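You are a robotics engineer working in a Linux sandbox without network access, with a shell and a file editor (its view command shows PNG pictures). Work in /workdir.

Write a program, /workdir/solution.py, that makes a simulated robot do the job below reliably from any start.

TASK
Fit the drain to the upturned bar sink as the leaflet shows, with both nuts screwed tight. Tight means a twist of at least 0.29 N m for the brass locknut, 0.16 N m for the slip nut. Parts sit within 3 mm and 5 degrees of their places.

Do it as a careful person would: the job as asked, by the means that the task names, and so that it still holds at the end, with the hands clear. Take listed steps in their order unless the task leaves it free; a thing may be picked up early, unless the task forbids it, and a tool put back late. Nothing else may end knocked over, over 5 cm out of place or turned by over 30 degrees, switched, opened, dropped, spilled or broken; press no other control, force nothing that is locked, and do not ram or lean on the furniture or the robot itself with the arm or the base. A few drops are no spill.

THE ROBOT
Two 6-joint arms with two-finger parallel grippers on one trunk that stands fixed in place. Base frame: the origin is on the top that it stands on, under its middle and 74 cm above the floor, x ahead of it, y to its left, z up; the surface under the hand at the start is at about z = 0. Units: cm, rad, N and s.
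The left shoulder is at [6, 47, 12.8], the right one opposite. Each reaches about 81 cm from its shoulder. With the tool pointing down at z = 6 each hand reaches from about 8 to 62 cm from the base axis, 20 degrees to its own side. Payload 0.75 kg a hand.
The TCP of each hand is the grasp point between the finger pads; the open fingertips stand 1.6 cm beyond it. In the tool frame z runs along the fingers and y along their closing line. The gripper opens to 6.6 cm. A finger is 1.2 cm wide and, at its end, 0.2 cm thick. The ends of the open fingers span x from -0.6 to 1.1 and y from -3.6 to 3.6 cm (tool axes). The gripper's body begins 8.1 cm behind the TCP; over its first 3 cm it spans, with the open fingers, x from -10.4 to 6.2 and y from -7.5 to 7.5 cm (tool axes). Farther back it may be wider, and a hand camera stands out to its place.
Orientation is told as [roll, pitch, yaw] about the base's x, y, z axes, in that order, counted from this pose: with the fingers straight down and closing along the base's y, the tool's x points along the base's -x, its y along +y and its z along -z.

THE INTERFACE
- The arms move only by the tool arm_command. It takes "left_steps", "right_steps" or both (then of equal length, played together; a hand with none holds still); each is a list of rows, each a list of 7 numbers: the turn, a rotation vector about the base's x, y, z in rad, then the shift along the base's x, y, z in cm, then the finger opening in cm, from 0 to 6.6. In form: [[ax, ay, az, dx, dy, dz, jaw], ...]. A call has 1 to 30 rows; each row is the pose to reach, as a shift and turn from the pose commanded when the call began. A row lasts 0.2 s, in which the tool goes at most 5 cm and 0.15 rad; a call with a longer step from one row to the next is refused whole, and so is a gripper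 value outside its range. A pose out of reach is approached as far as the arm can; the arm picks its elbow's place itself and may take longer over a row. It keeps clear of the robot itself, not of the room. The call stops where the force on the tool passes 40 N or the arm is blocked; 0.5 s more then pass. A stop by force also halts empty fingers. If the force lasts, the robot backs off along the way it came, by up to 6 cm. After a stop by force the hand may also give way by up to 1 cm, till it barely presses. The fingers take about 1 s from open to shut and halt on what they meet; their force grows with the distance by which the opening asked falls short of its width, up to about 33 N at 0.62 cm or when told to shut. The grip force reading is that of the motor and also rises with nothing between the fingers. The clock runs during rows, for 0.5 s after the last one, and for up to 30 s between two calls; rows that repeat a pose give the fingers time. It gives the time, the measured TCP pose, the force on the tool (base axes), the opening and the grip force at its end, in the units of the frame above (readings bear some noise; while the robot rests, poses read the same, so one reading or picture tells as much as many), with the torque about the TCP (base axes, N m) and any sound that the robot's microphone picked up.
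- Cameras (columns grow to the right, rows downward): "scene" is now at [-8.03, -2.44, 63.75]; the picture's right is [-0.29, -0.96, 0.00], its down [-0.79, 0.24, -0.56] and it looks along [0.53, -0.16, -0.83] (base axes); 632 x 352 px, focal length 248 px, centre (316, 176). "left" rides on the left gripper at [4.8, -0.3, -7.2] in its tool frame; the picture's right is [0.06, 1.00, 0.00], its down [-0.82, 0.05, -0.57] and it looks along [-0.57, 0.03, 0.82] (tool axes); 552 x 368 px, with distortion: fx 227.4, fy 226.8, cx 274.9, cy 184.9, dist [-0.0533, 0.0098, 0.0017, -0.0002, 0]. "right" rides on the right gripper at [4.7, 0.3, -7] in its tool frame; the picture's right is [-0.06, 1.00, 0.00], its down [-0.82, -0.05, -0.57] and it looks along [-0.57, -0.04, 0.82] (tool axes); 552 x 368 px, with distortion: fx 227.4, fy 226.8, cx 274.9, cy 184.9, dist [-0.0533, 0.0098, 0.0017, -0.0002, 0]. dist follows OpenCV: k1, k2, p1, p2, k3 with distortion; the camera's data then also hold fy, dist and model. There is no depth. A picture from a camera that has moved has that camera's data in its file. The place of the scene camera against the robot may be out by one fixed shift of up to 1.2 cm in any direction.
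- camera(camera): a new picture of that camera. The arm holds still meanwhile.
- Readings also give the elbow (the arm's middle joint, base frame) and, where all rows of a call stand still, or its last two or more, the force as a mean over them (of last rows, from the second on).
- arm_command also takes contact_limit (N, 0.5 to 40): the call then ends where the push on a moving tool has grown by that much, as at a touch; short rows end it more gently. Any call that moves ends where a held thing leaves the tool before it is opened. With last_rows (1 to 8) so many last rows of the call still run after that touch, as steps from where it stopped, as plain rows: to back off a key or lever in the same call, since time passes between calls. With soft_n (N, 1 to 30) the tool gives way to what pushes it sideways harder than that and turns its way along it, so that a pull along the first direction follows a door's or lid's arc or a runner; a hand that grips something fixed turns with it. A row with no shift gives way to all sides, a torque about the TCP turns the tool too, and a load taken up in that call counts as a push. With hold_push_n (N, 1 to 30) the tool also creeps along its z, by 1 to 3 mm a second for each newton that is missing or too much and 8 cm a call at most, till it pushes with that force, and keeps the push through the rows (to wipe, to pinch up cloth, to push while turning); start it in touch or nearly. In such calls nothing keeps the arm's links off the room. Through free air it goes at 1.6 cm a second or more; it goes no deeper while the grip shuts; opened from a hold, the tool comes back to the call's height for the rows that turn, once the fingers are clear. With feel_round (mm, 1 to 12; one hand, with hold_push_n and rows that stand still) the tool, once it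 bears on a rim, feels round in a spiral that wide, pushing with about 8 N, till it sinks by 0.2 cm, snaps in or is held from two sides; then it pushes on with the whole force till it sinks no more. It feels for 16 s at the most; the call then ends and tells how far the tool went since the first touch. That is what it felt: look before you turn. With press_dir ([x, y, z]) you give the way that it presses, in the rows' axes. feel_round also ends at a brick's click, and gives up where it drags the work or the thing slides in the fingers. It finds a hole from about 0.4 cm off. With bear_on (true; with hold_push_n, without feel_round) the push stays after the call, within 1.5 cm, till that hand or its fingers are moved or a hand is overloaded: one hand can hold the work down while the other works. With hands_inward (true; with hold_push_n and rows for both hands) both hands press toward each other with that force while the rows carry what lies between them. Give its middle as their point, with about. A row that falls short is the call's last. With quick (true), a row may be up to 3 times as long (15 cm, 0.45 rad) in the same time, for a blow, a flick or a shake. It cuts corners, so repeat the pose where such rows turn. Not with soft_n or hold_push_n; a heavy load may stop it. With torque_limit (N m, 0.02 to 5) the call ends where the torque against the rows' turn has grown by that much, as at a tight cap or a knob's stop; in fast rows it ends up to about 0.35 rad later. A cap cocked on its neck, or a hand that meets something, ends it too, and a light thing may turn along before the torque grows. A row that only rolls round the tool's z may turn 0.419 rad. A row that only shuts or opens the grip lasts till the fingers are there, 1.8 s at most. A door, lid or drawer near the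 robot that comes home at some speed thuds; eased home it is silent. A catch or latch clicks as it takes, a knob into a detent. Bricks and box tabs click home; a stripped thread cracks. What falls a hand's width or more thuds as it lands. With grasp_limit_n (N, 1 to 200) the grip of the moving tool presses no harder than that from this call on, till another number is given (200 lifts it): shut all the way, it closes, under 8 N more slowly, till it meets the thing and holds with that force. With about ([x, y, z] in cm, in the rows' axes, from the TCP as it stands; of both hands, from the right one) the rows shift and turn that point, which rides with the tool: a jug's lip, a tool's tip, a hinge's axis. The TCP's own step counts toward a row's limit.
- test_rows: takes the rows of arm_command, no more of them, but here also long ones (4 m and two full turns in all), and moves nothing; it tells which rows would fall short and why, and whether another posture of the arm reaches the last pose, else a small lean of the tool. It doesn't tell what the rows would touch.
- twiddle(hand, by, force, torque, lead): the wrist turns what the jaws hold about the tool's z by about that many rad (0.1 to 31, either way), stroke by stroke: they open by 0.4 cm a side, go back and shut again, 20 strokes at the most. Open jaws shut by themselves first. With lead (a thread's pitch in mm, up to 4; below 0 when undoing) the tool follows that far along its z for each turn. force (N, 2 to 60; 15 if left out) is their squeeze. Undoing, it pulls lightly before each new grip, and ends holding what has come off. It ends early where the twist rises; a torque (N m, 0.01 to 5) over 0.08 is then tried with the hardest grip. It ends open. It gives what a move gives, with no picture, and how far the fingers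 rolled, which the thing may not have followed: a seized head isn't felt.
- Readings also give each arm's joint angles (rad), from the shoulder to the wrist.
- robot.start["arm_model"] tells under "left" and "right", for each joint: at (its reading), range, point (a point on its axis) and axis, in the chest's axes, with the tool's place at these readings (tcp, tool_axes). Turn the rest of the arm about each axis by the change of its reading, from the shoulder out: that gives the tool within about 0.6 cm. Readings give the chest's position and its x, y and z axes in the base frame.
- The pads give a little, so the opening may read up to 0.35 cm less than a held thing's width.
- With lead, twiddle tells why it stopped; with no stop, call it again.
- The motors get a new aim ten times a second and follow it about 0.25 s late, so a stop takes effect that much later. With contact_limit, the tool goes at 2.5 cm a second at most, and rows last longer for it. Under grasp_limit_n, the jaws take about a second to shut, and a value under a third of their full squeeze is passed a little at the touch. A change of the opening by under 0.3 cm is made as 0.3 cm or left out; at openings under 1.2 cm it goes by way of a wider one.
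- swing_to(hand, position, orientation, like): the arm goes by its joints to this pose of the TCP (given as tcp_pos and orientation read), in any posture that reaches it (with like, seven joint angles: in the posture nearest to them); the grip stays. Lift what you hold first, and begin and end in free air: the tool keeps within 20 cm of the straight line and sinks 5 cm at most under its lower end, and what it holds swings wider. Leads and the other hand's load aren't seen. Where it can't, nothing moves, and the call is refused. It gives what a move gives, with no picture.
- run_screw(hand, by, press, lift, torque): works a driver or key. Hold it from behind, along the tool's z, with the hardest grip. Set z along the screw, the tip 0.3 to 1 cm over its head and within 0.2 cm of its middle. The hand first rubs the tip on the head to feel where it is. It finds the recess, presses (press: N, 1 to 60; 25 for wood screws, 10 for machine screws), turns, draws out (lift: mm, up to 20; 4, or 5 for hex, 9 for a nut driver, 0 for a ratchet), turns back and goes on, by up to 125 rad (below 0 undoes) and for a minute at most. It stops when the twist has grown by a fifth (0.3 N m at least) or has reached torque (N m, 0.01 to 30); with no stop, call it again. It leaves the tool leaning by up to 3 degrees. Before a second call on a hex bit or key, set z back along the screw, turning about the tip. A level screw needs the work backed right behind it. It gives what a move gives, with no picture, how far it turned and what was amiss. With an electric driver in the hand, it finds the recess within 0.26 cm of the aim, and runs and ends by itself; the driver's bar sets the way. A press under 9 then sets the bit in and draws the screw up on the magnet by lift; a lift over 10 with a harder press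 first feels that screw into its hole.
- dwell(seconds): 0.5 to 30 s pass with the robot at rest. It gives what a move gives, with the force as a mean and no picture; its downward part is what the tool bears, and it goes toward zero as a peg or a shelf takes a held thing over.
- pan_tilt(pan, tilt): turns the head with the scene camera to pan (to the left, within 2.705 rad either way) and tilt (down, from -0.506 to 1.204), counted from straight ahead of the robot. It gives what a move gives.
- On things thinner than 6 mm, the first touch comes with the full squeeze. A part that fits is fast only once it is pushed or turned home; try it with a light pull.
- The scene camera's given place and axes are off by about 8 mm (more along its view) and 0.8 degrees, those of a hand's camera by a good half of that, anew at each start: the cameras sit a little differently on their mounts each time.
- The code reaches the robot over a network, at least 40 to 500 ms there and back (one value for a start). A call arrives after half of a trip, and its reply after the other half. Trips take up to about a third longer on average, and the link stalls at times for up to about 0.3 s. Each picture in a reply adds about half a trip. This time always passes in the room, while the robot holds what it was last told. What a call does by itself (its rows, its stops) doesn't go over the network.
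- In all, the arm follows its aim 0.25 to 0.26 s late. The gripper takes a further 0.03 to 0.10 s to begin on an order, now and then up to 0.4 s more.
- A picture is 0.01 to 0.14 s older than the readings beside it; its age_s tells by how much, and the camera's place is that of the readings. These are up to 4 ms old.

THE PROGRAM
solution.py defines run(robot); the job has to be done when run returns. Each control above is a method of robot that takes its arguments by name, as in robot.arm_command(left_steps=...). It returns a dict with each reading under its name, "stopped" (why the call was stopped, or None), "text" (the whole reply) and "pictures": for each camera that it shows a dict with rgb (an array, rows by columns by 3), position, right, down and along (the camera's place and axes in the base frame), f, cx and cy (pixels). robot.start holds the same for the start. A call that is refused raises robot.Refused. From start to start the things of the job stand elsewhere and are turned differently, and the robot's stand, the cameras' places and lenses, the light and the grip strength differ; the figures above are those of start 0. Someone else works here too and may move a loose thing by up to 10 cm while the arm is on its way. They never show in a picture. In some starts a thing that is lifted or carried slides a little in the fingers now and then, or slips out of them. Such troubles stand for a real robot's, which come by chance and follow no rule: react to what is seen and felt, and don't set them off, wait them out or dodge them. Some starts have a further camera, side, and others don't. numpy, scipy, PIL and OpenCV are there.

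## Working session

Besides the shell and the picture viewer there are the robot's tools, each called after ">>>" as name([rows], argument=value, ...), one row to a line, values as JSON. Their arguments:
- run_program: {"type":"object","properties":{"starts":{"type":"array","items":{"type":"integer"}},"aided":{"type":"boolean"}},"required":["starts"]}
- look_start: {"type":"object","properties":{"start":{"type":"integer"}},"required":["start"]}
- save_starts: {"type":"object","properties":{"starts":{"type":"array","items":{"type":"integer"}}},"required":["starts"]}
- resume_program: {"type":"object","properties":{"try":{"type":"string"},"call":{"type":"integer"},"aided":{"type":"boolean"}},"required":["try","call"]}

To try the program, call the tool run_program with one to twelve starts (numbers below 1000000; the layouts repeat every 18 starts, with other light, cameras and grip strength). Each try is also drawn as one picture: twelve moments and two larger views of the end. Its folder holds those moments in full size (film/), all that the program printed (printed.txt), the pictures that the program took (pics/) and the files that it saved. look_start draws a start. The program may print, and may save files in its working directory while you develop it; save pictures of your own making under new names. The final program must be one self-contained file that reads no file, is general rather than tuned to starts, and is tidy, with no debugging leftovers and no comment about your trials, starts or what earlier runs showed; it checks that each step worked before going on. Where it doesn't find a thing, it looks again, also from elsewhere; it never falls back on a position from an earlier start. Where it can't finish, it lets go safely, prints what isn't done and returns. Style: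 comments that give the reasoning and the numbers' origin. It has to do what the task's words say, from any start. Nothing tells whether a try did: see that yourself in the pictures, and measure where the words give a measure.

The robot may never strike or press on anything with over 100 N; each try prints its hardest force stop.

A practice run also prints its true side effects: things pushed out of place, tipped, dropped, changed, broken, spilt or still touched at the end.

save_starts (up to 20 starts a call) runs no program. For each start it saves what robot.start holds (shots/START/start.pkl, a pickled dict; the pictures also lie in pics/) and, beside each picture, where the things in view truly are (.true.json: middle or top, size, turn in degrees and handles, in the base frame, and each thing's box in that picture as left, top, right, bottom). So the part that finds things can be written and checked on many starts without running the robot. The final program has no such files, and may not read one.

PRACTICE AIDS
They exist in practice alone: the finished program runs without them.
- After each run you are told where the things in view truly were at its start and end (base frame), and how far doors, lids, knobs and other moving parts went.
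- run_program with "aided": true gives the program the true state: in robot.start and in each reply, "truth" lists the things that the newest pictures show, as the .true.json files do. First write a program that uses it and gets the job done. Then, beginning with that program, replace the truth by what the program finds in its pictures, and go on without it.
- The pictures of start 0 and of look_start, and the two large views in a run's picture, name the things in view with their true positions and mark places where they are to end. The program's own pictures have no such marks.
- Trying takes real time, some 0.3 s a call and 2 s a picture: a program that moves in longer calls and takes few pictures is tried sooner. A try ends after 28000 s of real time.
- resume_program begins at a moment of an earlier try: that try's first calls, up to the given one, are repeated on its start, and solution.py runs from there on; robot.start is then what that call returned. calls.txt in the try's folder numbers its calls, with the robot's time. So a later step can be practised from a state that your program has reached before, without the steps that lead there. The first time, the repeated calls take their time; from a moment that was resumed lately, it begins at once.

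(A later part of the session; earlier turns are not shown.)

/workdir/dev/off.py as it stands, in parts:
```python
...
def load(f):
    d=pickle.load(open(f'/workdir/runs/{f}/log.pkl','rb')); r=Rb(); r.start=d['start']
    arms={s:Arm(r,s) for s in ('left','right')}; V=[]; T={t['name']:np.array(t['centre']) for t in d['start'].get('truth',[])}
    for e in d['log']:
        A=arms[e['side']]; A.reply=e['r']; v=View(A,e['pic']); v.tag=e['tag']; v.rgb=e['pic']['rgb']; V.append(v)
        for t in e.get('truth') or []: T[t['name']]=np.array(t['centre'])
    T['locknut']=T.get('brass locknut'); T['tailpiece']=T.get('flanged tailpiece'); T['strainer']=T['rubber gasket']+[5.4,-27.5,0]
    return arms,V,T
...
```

```bash
cd /workdir; tail -42 runs/013_start6/printed.txt | cut -c1-230; echo; tail -12 runs/012_start6/printed.txt | cut -c1-230
```

```text
  [c173 0s] screw right 0.0 0.572
  [c176 7s] in [ 0.054 -0.016 -0.128]
  [c180 14s] in [ 0.032  0.068 -0.076]
  [c183 17s] in [ 0.032 -0.041  0.088]
Traceback (most recent call last):
  File "solution.py", line 1359, in run
    job.screw(TASKS[3],0.5); save(job,'4s')
    ~~~~~~~~~^^^^^^^^^^^^^^
  File "solution.py", line 1273, in screw
    turn(roll, -sweep, fast)
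    ~~~~^^^^^^^^^^^^^^^^^^^^
  File "solution.py", line 1255, in turn
    through = arm.play([arm.centred(astride(roll, lean)) for roll in rolls], **options)
  File "solution.py", line 191, in play
    self.reply = self.robot.arm_command(**{self.side + "_steps": self.rows(part)}, **options)
                 ~~~~~~~~~~~~~~~~~~~~~~^^^^^^^^^^^^^^^^^^^^^^^^^^^^^^^^^^^^^^^^^^^^^^^^^^^^^^
  File "solution.py", line 1331, in g
    s.calls+=1; reply=f(**k); s.seen(reply)
                      ~^^^^^
Refused: row 1 steps farther than a row can; nothing moved

  [c260 192s] roll 0.06 0.056 lag 0.0 tq [0.06 0.01 0.04] f [-0.9 -0.6 -0.6] [-3.391  0.406 -0.732] 0.0 454.3 []
  [c261 193s] roll 0.06 0.052 lag 0.008 tq [ 0.06 -0.05  0.02] f [-0.6 -1.3 -0.4] [-3.392  0.385 -0.812] 0.0 455.3 []
  [c262 194s] roll 0.06 0.059 lag 0.009 tq [ 0.05 -0.01  0.04] f [-0.1  0.1  0.7] [-3.441  0.355 -0.803] 0.0 456.2 []
  [c263 195s] roll 0.06 0.06 lag 0.009 tq [ 0.05 -0.01  0.01] f [-0.8 -2.8 -1.4] [-3.442  0.285 -0.81 ] 0.0 457.2 []
  [c264 196s] roll 0.06 0.06 lag 0.008 tq [-0.06  0.04  0.02] f [1.2 4.3 3.4] [-3.38   0.453 -0.933] 0.0 458.2 []
  [c265 197s] roll 0.06 0.06 lag 0.008 tq [-0.01  0.02  0.09] f [1.2 1.3 0.8] [-3.45   0.373 -0.916] 0.0 459.2 []
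  [c266 198s] roll 0.06 0.059 lag 0.009 tq [0.   0.02 0.06] f [-2.1 -3.8 -1. ] [-3.491  0.274 -0.851] 0.0 460.2 []
  [c267 199s] roll 0.06 0.063 lag 0.006 tq [0.08 0.   0.07] f [-0.6 -1.2 -0.3] [-3.509  0.365 -0.872] 0.0 461.1 []
  [c268 200s] roll 0.06 0.061 lag 0.005 tq [0.02 0.04 0.04] f [-1.  -2.5 -2.1] [-3.549  0.316 -0.86 ] 0.0 462.2 []
  [c269 201s] roll 0.06 0.056 lag 0.008 tq [ 0.03 -0.02  0.04] f [-1.1 -2.  -1.5] [-3.57   0.376 -0.808] 0.0 463.2 []
  [c270 202s] roll 0.06 0.059 lag 0.009 tq [0.03 0.   0.07] f [-1.5 -1.  -0.4] [-3.53   0.417 -0.805] 0.0 464.2 []
  [c272 206s] nut [-0.035  0.213 -2.675] [-0.019 -0.047] 0.843
```

```bash
cd /workdir; head -75 runs/012_start6/printed.txt | cut -c1-200; cat runs/012_start6/solution.py | tail -45
```

```text
  [c176 7s] [-0.006  0.003  0.087]
  [c177 9s] [-0.008  0.01  -0.127]
  [c178 11s] nut [-0.016 -0.003 -2.3  ] [ 0.013 -0.009] 0.812
  [c179 14s] 6.04
  [c180 17s] roll 3 2.981 lag 0.018 tq [ 0.14 -0.09  0.06] f [1.7 4.5 0.3] [-0.009 -0.024 -0.497] 6.04 339.0 []
  [c182 22s] roll -3 -2.977 lag -0.016 tq [-0.04  0.06 -0.01] f [3.1 6.5 2.6] [ 0.102 -0.195 -0.48 ] 6.55 342.6 []
  [c183 24s] nut [-0.007  0.017 -2.377] [ 0.008 -0.008] 0.791
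  [c185 26s] [ 0.109  0.039 -0.045]
  [c186 29s] 6.04
  [c187 32s] roll 3 2.996 lag 0.009 tq [ 0.16 -0.11  0.08] f [-3.8 -9.2  0.5] [ 0.064 -0.02  -0.594] 6.08 349.9 []
  [c189 36s] roll -3 -2.98 lag -0.012 tq [ 0.02 -0.01 -0.04] f [-1.5 -3.8 -1.8] [-0.04   0.233 -0.689] 6.55 353.8 []
  [c190 38s] nut [ 0.002  0.021 -2.462] [ 0.005 -0.005] 0.772
  [c192 41s] [-0.065 -0.031 -0.066]
  [c193 43s] 5.85
  [c194 46s] roll 3 2.991 lag 0.017 tq [-0.1   0.04  0.08] f [3.6 7.9 2.9] [-0.116 -0.033 -0.526] 5.85 361.0 []
  [c196 51s] roll -3 -2.976 lag -0.016 tq [ 0.01  0.   -0.02] f [1.8 4.4 1.1] [-0.007 -0.244 -0.469] 6.59 364.8 []
  [c197 52s] nut [-0.016  0.004 -2.521] [ 0.007 -0.008] 0.782
  [c199 55s] [ 0.15   0.108 -0.043]
  [c200 56s] 6.01
  [c201 59s] roll 3 2.993 lag 0.014 tq [-0.1   0.05  0.11] f [-1.3 -2.9  4.2] [ 0.01  -0.023 -0.704] 5.97 372.1 []
  [c203 63s] roll -3 -2.976 lag -0.018 tq [ 0.03  0.04 -0.05] f [0.2 0.5 1.2] [-0.223  0.354 -0.649] 6.55 375.9 []
  [c204 65s] nut [ 0.013  0.021 -2.621] [ 0.004 -0.008] 0.752
  [c206 67s] [-0.045 -0.182  0.213]
  [c207 69s] 6.08
  [c208 73s] roll 3 2.978 lag 0.017 tq [-0.05 -0.01  0.09] f [-0.2 -1.5  0.6] [-0.068  0.007 -0.479] 6.08 383.0 []
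  [c210 76s] roll -3 -2.984 lag -0.014 tq [-0.06  0.01 -0.03] f [1.3 2.3 1.4] [ 0.16  -0.064 -0.456] 6.55 386.6 []
  [c211 77s] nut [-0.019  0.028 -2.687] [ 0.005 -0.009] 0.829
  [c213 80s] [-0.023  0.044 -0.156]
  [c214 82s] 5.97
  [c215 86s] roll 3 2.989 lag 0.017 tq [ 0.02 -0.02  0.1 ] f [ 0.4 -1.8 -0.5] [-0.024  0.033 -0.984] 5.93 393.8 []
  [c217 91s] roll -3 -2.975 lag -0.018 tq [-0.05  0.01  0.  ] f [1.2 3.  1.5] [-0.093  0.157 -0.933] 6.59 397.6 []
  [c218 92s] nut [-0.021  0.019 -2.789] [ 0.003 -0.01 ] 0.78
  [c220 96s] [ 0.025 -0.078 -0.081]
  [c221 100s] 5.77
  [c222 107s] roll 3 2.986 lag 0.017 tq [-0.25  0.12  0.08] f [0.8 4.2 2.4] [-0.115  0.025 -0.718] 5.77 404.8 []
  [c224 112s] roll -3 -2.978 lag -0.015 tq [ 0.03 -0.02 -0.04] f [ 0.   0.8 -1.9] [ 0.142 -0.074 -0.403] 6.55 408.6 []
  [c225 113s] nut [-0.014  0.007 -2.87 ] [0.002 0.001] 0.797
  [c227 116s] [-0.11   0.056  0.039]
  [c228 119s] 5.85
  [c229 124s] roll 3 2.98 lag 0.015 tq [ 0.16 -0.08  0.08] f [ 0.8 -4.   0.6] [ 0.064  0.002 -0.984] 5.85 415.7 []
  [c231 129s] roll -3 -2.977 lag -0.014 tq [ 0.04 -0.01 -0.04] f [-1.4 -1.6 -0.4] [-0.142  0.084 -1.095] 6.55 419.4 []
  [c232 131s] nut [-0.047  0.027 -2.933] [ 0.013 -0.011] 0.813
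  [c234 133s] [-0.042 -0.07  -0.042]
  [c234 133s] CHECKPOINT near
  [c235 138s] 5.81
  [c236 141s] roll 0.2 0.196 lag 0.008 tq [ 0.28 -0.21  0.1 ] f [-0.9 -1.1  0.2] [ 0.048 -0.031 -1.026] 5.81 425.6 []
  [c237 145s] roll 0.2 0.201 lag 0.007 tq [ 0.27 -0.28  0.09] f [1.1 3.7 0.8] [ 0.048 -0.04  -1.025] 5.81 426.8 []
  [c238 148s] roll 0.2 0.195 lag 0.012 tq [ 0.3  -0.24  0.06] f [-2.4 -2.2 -4. ] [ 0.038 -0.061 -1.034] 5.81 428.0 []
  [c239 151s] roll 0.2 0.205 lag 0.006 tq [ 0.17 -0.29  0.08] f [-0.3 -0.7 -2. ] [ 0.028 -0.071 -1.034] 5.81 429.2 []
  [c240 154s] roll 0.2 0.197 lag 0.009 tq [ 0.15 -0.13  0.07] f [-1.4 -2.2 -4.2] [ 0.008 -0.07  -1.014] 5.81 430.4 []
  [c241 157s] roll 0.2 0.204 lag 0.005 tq [-0.03 -0.28  0.09] f [0.1 1.8 0.7] [-0.002 -0.08  -1.016] 5.81 431.8 []
  [c242 160s] roll 0.2 0.195 lag 0.01 tq [ 0.03 -0.03  0.08] f [-0.6 -0.3 -0.2] [-0.022 -0.08  -1.016] 5.81 432.9 []
  [c243 163s] roll 0.2 0.2 lag 0.01 tq [ 0.07 -0.16  0.08] f [-1.7  0.  -1.9] [-0.032 -0.08  -1.026] 5.81 434.1 []
  [c244 166s] roll 0.2 0.205 lag 0.005 tq [ 0.2  -0.07  0.1 ] f [-0.8 -1.5 -2.5] [-0.042 -0.08  -1.028] 5.81 435.3 []
  [c245 168s] roll 0.2 0.184 lag 0.021 tq [ 0.06 -0.12  0.51] f [-2.5 -3.7 -3.7] [-0.092 -0.12  -1.028] 5.85 436.6 []
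  [c246 170s] roll 0.06 0.051 lag 0.03 tq [ 0.01 -0.08  0.72] f [0.4 0.4 0.1] [-0.093 -0.13  -1.008] 5.85 437.6 []
  [c247 171s] roll 0.06 0.052 lag 0.037 tq [-0.05 -0.13  0.82] f [-0.6 -0.9  1.8] [-0.213 -0.209 -1.001] 5.81 438.5 []
  [c248 172s] roll 0.06 0.068 lag 0.03 tq [0.09 0.03 0.75] f [-2.4 -4.5  0.6] [-0.4   -0.287 -0.984] 5.81 439.5 []
  [c249 174s] roll 0.06 0.05 lag 0.039 tq [0.22 0.18 1.09] f [-3.4 -9.   0.5] [-0.54  -0.316 -0.982] 5.77 440.5 []
  [c250 175s] roll 0.06 0.013 lag 0.086 tq [0.15 0.04 2.3 ] f [-1.8 -8.7  0.5] [-0.559 -0.326 -0.98 ] 5.77 441.5 []
  [c251 177s] roll 0.06 0.12 lag 0.025 tq [-0.32  0.12  0.72] f [-2.7 -3.   3.2] [-0.962 -0.322 -0.945] 5.54 443.0 []
  [c252 178s] roll 0.06 0.08 lag 0.005 tq [-0.2   0.04  0.06] f [ -9.5 -12.    1.4] [-1.2   -0.288 -0.93 ] 5.34 444.1 []
  [c253 180s] roll 0.06 0.06 lag 0.005 tq [-0.04  0.1   0.15] f [-10.  -13.1   0.4] [-1.378 -0.246 -0.924] 5.23 445.1 []
  [c254 182s] roll 0.06 0.053 lag 0.012 tq [-0.2   0.21  0.36] f [-6.5 -6.8  0. ] [-1.507 -0.194 -0.907] 5.11 446.7 []
  [c255 184s] roll 0.06 0.054 lag 0.018 tq [-0.52  0.19  0.48] f [-6.2 -3.7  4.2] [-1.743 -0.141 -0.913] 4.88 448.2 []
  [c256 186s] roll 0.06 0.048 lag 0.03 tq [-0.1   0.08  0.77] f [-11.2 -13.5   0.4] [-1.861 -0.16  -0.912] 4.88 449.2 []
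  [c257 188s] STOPPED arm_command stopped in row 1 (right hand): the held thing left the tool; the commanded pose is now the measured one t: 451.2 | left_tcp_pos: [24.02, 45.38, 32.66] | left_orientat
  [c257 188s] roll 0.06 0.095 lag -0.0 tq [-0.13 -0.03 -0.06] f [1.5 3.5 5.5] [-3.193  0.324 -0.704] 0.51 451.2 []
  [c258 189s] roll 0.06 0.047 lag 0.013 tq [0.04 0.04 0.09] f [1.2 1.  0.2] [-3.203  0.334 -0.705] 0.51 452.2 []
  [c259 191s] roll 0.06 0.068 lag 0.005 tq [0.09 0.02 0.05] f [-0.7 -0.6  0. ] [-3.233  0.334 -0.706] 0.47 453.2 []
  [c260 192s] STOPPED arm_command stopped in row 1 (right hand): the held thing left the tool; the commanded pose is now the measured one t: 454.3 | left_tcp_pos: [24.01, 45.38, 32.66] | left_orientat
  [c260 192s] roll 0.06 0.056 lag 0.0 tq [0.06 0.01 0.04] f [-0.9 -0.6 -0.6] [-3.391  0.406 -0.732] 0.0 454.3 []
  [c261 193s] roll 0.06 0.052 lag 0.008 tq [ 0.06 -0.05  0.02] f [-0.6 -1.3 -0.4] [-3.392  0.385 -0.812] 0.0 455.3 []
  [c262 194s] roll 0.06 0.059 lag 0.009 tq [ 0.05 -0.01  0.04] f [-0.1  0.1  0.7] [-3.441  0.355 -0.803] 0.0 456.2 []
  [c263 195s] roll 0.06 0.06 lag 0.009 tq [ 0.05 -0.01  0.01] f [-0.8 -2.8 -1.4] [-3.442  0.285 -0.81 ] 0.0 457.2 []
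def save(job,tag):
    for v in job.world.views: v.forget()
    for a in job.arms: a.reply={k:v for k,v in a.reply.items() if k!='pictures'}
    with open('ck_%s.pkl'%tag,'wb') as f: P(f).dump((job,ROBOT[0].calls))
    note('CHECKPOINT',tag)
def begin(robot,path=None):
    ROBOT[0]=Counted(robot,0)
    if path is None: return Job(ROBOT[0])
    job,ROBOT[0].calls=U(open('/workdir/runs/'+path,'rb')).load()
    return job
def report(job):
    for sh,m in job.world.things.items(): note(sh.name,m.place,sum(m in v.sightings for v in job.world.views))
def run(robot):
    job=begin(robot,'010_start6/ck_4.pkl'); robot=job.robot
    arm=job.arms[1]; mark=job.world.things[LOCKNUT]
    out=np.arctan2(*(job.strainer-arm.shoulder)[1::-1])
    def at(z,roll): return pose(heading(out-roll),np.r_[job.strainer[:2],z+TIP_DEPTH])
    z=mark.place[2]
    arm.go(at(z+3,-1.5)); arm.nudge(at(z+1.6,-1.5)); note(arm.settle(at(z+1.6,-1.5))); arm.nudge(at(z+0.35,-1.5)); note(arm.settle(at(z+0.35,-1.5)))
    def height():
        v=job.snap(arm); v.prepare(); job.world.screen(v)
        s=v.find(LOCKNUT,inverse(v.camera)@mark.frame,0.6)
        if s: f=v.camera@s.frame; note('nut',f[:3,3]-job.strainer,f[:2,2],s.quality); mark.place=f[:3,3]
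        debug_view(v,[(LOCKNUT,s.frame)] if s else [])
    def roll(by,step,**k):
        a=arm.aimed; n=int(np.ceil(abs(by)/step)); q=arm.angles[5]
        ok=arm.play([a+np.r_[0,0,0,0,0,by*(j+1)/n] for j in range(n)],**k)
        note('roll',by,arm.angles[5]-q,'lag',arm.aimed[5]-arm.angles[5],'tq',arm.reading('wrist_torque'),'f',arm.reading('contact_force'),arm.tool[:3,3]-job.strainer,arm.reading('opening'),arm.reply['t'],[l for l in arm.reply['text'].split('\n') if 'sound' in l or 'hear' in l])
        return ok
    height()
    for k in range(12):
        if mark.place[2]-job.strainer[2]<-2.9: break
        note(arm.set_jaw(0,10)); roll(3,0.4); arm.set_jaw(OPEN); roll(-3,0.4); height()
        note(arm.settle(at(mark.place[2]+0.35,-1.5),goes=2))
    save(job,'near')
    for k in range(4):
        note(arm.set_jaw(0,200))
        for j in range(15): 
            roll(0.2,0.1)
            if arm.reading('wrist_torque')[2]>0.2: break
        else:
            arm.set_jaw(OPEN); roll(-3,0.4); height(); continue
        break
    for j in range(25): roll(0.06,0.06)
    arm.set_jaw(OPEN); height()
```

```bash
cd /workdir; cat dev/t12.py; ls shots | head -50 | tr '\n' ' '; python3 -c "
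import json,glob
for f in glob.glob('shots/6/pics/*.true.json')[:3]:
    d=json.load(open(f)); print(f)
    for t in (d if isinstance(d,list) else d.get('things',d)): print('  ',str(t)[:260])
"
```

```text
import pickle,sys,time,glob,json
for f in sorted(glob.glob('/workdir/src/[a-e]_*.py')): exec(compile(open(f).read(),f,'exec'))
np.set_printoptions(precision=2,suppress=True,linewidth=200)
class Rb: pass
r=Rb(); r.start=pickle.load(open('/workdir/shots/0/start.pkl','rb'))
arms=[Arm(r,s) for s in ('left','right')]
N={'rubber gasket':GASKET,'friction ring':RING,'pressure cup':CUP,'brass locknut':LOCKNUT,'sealing washer':WASHER,'flanged tailpiece':TAILPIECE,'slip nut':SLIP_NUT}
for s in map(int,sys.argv[1:]):
    T={}
    for f in glob.glob(f'/workdir/shots/{s}/pics/*.true.json'):
        for t in json.load(open(f))['things']:
            if t['name'] in N: T[N[t['name']]]=np.r_[t['centre'][:2],N[t['name']].rest]
    S=T[GASKET]+[5.4,-27.5,18.36]
    fix=OWN_BLOCKS+sink_blocks(S,0)+rack_blocks(T[GASKET],0)+rack_blocks(T[RING],0)+[block(S,20,4.3)]
    print('layout',s,S)
    for task in TASKS:
        if task.shape not in T: continue
        P=T.pop(task.shape); blocks=fix+[block(p,p[2]+sh.top,sh.radius) for sh,p in T.items()]
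        t0=time.time(); pl=plan_grasps(arms,task,P,S,blocks)
        if not pl: print('  ',task.shape.name,P,'NONE'); continue
        c,arm,held,yaw=pl[0]; G=tool_for(held,P,yaw)
        lean=np.arcsin(inverse(held)[0,2]); c2,y2=best_yaw(arm,held,[S+Z*(task.entry+HOVER),S+Z*task.loose])
        print('   %-15s'%task.shape.name,P[:2],arm.side,'cost %.2f lean %.1f yaw %.2f'%(c,lean,yaw),'q',arm.unchain(G),'room %.1f'%elbow_room(arm,G,hand_points(task.opening),blocks),'top spare %.2f'%arm.ease(tool_for(held,S+Z*(task.entry+HOVER),y2)),'%.1fs'%(time.time()-t0))
0 1 10 11 12 13 14 15 16 17 2 3 4 5 6 7 8 9 shots/6/pics/000_side.true.json
   {'name': 'rubber gasket', 'centre': [22.0, 27.5, 1.8], 'size': [11.2, 11.2, 0.4], 'yaw': -90.0, 'tilt': 0, 'foot_top_z': [1.6, 2.0], 'box': [272, 325, 297, 334]}
   {'name': 'friction ring', 'centre': [37.0, 27.5, 1.7], 'size': [11.2, 11.2, 0.2], 'yaw': -90.0, 'tilt': 0, 'foot_top_z': [1.6, 1.8], 'box': [237, 326, 263, 334]}
   {'name': 'pressure cup', 'centre': [50.2, -13.3, 2.6], 'size': [11.0, 11.0, 5.2], 'yaw': -147.0, 'tilt': 0, 'foot_top_z': [0.0, 5.2], 'box': [216, 295, 234, 310]}
   {'name': 'sealing washer', 'centre': [17.3, -23.2, 0.8], 'size': [4.1, 4.1, 1.6], 'yaw': 18.0, 'tilt': 0, 'foot_top_z': [0.0, 1.7]}
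   {'name': 'flanged tailpiece', 'centre': [41.2, -39.1, 4.0], 'size': [4.1, 4.1, 8.0], 'yaw': -134.0, 'tilt': 0, 'foot_top_z': [0.0, 8.0], 'box': [238, 277, 246, 294]}
   {'name': 'brass locknut', 'centre': [8.4, -31.2, 0.6], 'size': [6.1, 5.9, 1.1], 'yaw': -169.0, 'tilt': 0, 'foot_top_z': [0.0, 1.1], 'box': [301, 293, 312, 298]}
   {'name': 'slip nut', 'centre': [32.4, 40.9, 0.8], 'size': [5.6, 5.6, 1.6], 'yaw': -170.0, 'tilt': 0, 'foot_top_z': [0.0, 1.6], 'box': [254, 338, 268, 346]}
   {'name': 'drain leaflet', 'centre': [55.8, 27.9, 13.3], 'size': [42.0, 19.3, 26.5], 'yaw': -86.0, 'tilt': 0, 'foot_top_z': [0.0, 26.5], 'box': [182, 264, 231, 352]}
shots/6/pics/000_scene.true.json
   {'name': 'rubber gasket', 'centre': [22.0, 27.5, 1.8], 'size': [11.2, 11.2, 0.4], 'yaw': -90.0, 'tilt': 0, 'foot_top_z': [1.6, 2.0], 'box': [228, 163, 266, 197]}
   {'name': 'friction ring', 'centre': [37.0, 27.5, 1.7], 'size': [11.2, 11.2, 0.2], 'yaw': -90.0, 'tilt': 0, 'foot_top_z': [1.6, 1.8], 'box': [242, 127, 276, 154]}
   {'name': 'pressure cup', 'centre': [50.2, -13.3, 2.6], 'size': [11.0, 11.0, 5.2], 'yaw': -147.0, 'tilt': 0, 'foot_top_z': [0.0, 5.2], 'box': [367, 107, 398, 136]}
   {'name': 'sealing washer', 'centre': [17.3, -23.2, 0.8], 'size': [4.1, 4.1, 1.6], 'yaw': 18.0, 'tilt': 0, 'foot_top_z': [0.0, 1.7], 'box': [412, 208, 428, 222]}
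   {'name': 'flanged tailpiece', 'centre': [41.2, -39.1, 4.0], 'size': [4.1, 4.1, 8.0], 'yaw': -134.0, 'tilt': 0, 'foot_top_z': [0.0, 8.0], 'box': [456, 132, 483, 157]}
   {'name': 'brass locknut', 'centre': [8.4, -31.2, 0.6], 'size': [6.1, 5.9, 1.1], 'yaw': -169.0, 'tilt': 0, 'foot_top_z': [0.0, 1.1], 'box': [441, 240, 467, 265]}
   {'name': 'slip nut', 'centre': [32.4, 40.9, 0.8], 'size': [5.6, 5.6, 1.6], 'yaw': -170.0, 'tilt': 0, 'foot_top_z': [0.0, 1.6], 'box': [208, 141, 226, 157]}
   {'name': 'drain leaflet', 'centre': [55.8, 27.9, 13.3], 'size': [42.0, 19.3, 26.5], 'yaw': -86.0, 'tilt': 0, 'foot_top_z': [0.0, 26.5], 'box': [187, 19, 330, 124]}
shots/6/pics/000_right.true.json
   {'name': 'rubber gasket', 'centre': [22.0, 27.5, 1.8], 'size': [11.2, 11.2, 0.4], 'yaw': -90.0, 'tilt': 0, 'foot_top_z': [1.6, 2.0]}
   {'name': 'friction ring', 'centre': [37.0, 27.5, 1.7], 'size': [11.2, 11.2, 0.2], 'yaw': -90.0, 'tilt': 0, 'foot_top_z': [1.6, 1.8]}
   {'name': 'pressure cup', 'centre': [50.2, -13.3, 2.6], 'size': [11.0, 11.0, 5.2], 'yaw': -147.0, 'tilt': 0, 'foot_top_z': [0.0, 5.2], 'box': [449, 158, 507, 193]}
   {'name': 'sealing washer', 'centre': [17.3, -23.2, 0.8], 'size': [4.1, 4.1, 1.6], 'yaw': 18.0, 'tilt': 0, 'foot_top_z': [0.0, 1.7]}
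   {'name': 'flanged tailpiece', 'centre': [41.2, -39.1, 4.0], 'size': [4.1, 4.1, 8.0], 'yaw': -134.0, 'tilt': 0, 'foot_top_z': [0.0, 8.0], 'box': [330, 128, 358, 171]}
   {'name': 'brass locknut', 'centre': [8.4, -31.2, 0.6], 'size': [6.1, 5.9, 1.1], 'yaw': -169.0, 'tilt': 0, 'foot_top_z': [0.0, 1.1]}
   {'name': 'slip nut', 'centre': [32.4, 40.9, 0.8], 'size': [5.6, 5.6, 1.6], 'yaw': -170.0, 'tilt': 0, 'foot_top_z': [0.0, 1.6]}
   {'name': 'drain leaflet', 'centre': [55.8, 27.9, 13.3], 'size': [42.0, 19.3, 26.5], 'yaw': -86.0, 'tilt': 0, 'foot_top_z': [0.0, 26.5]}
```

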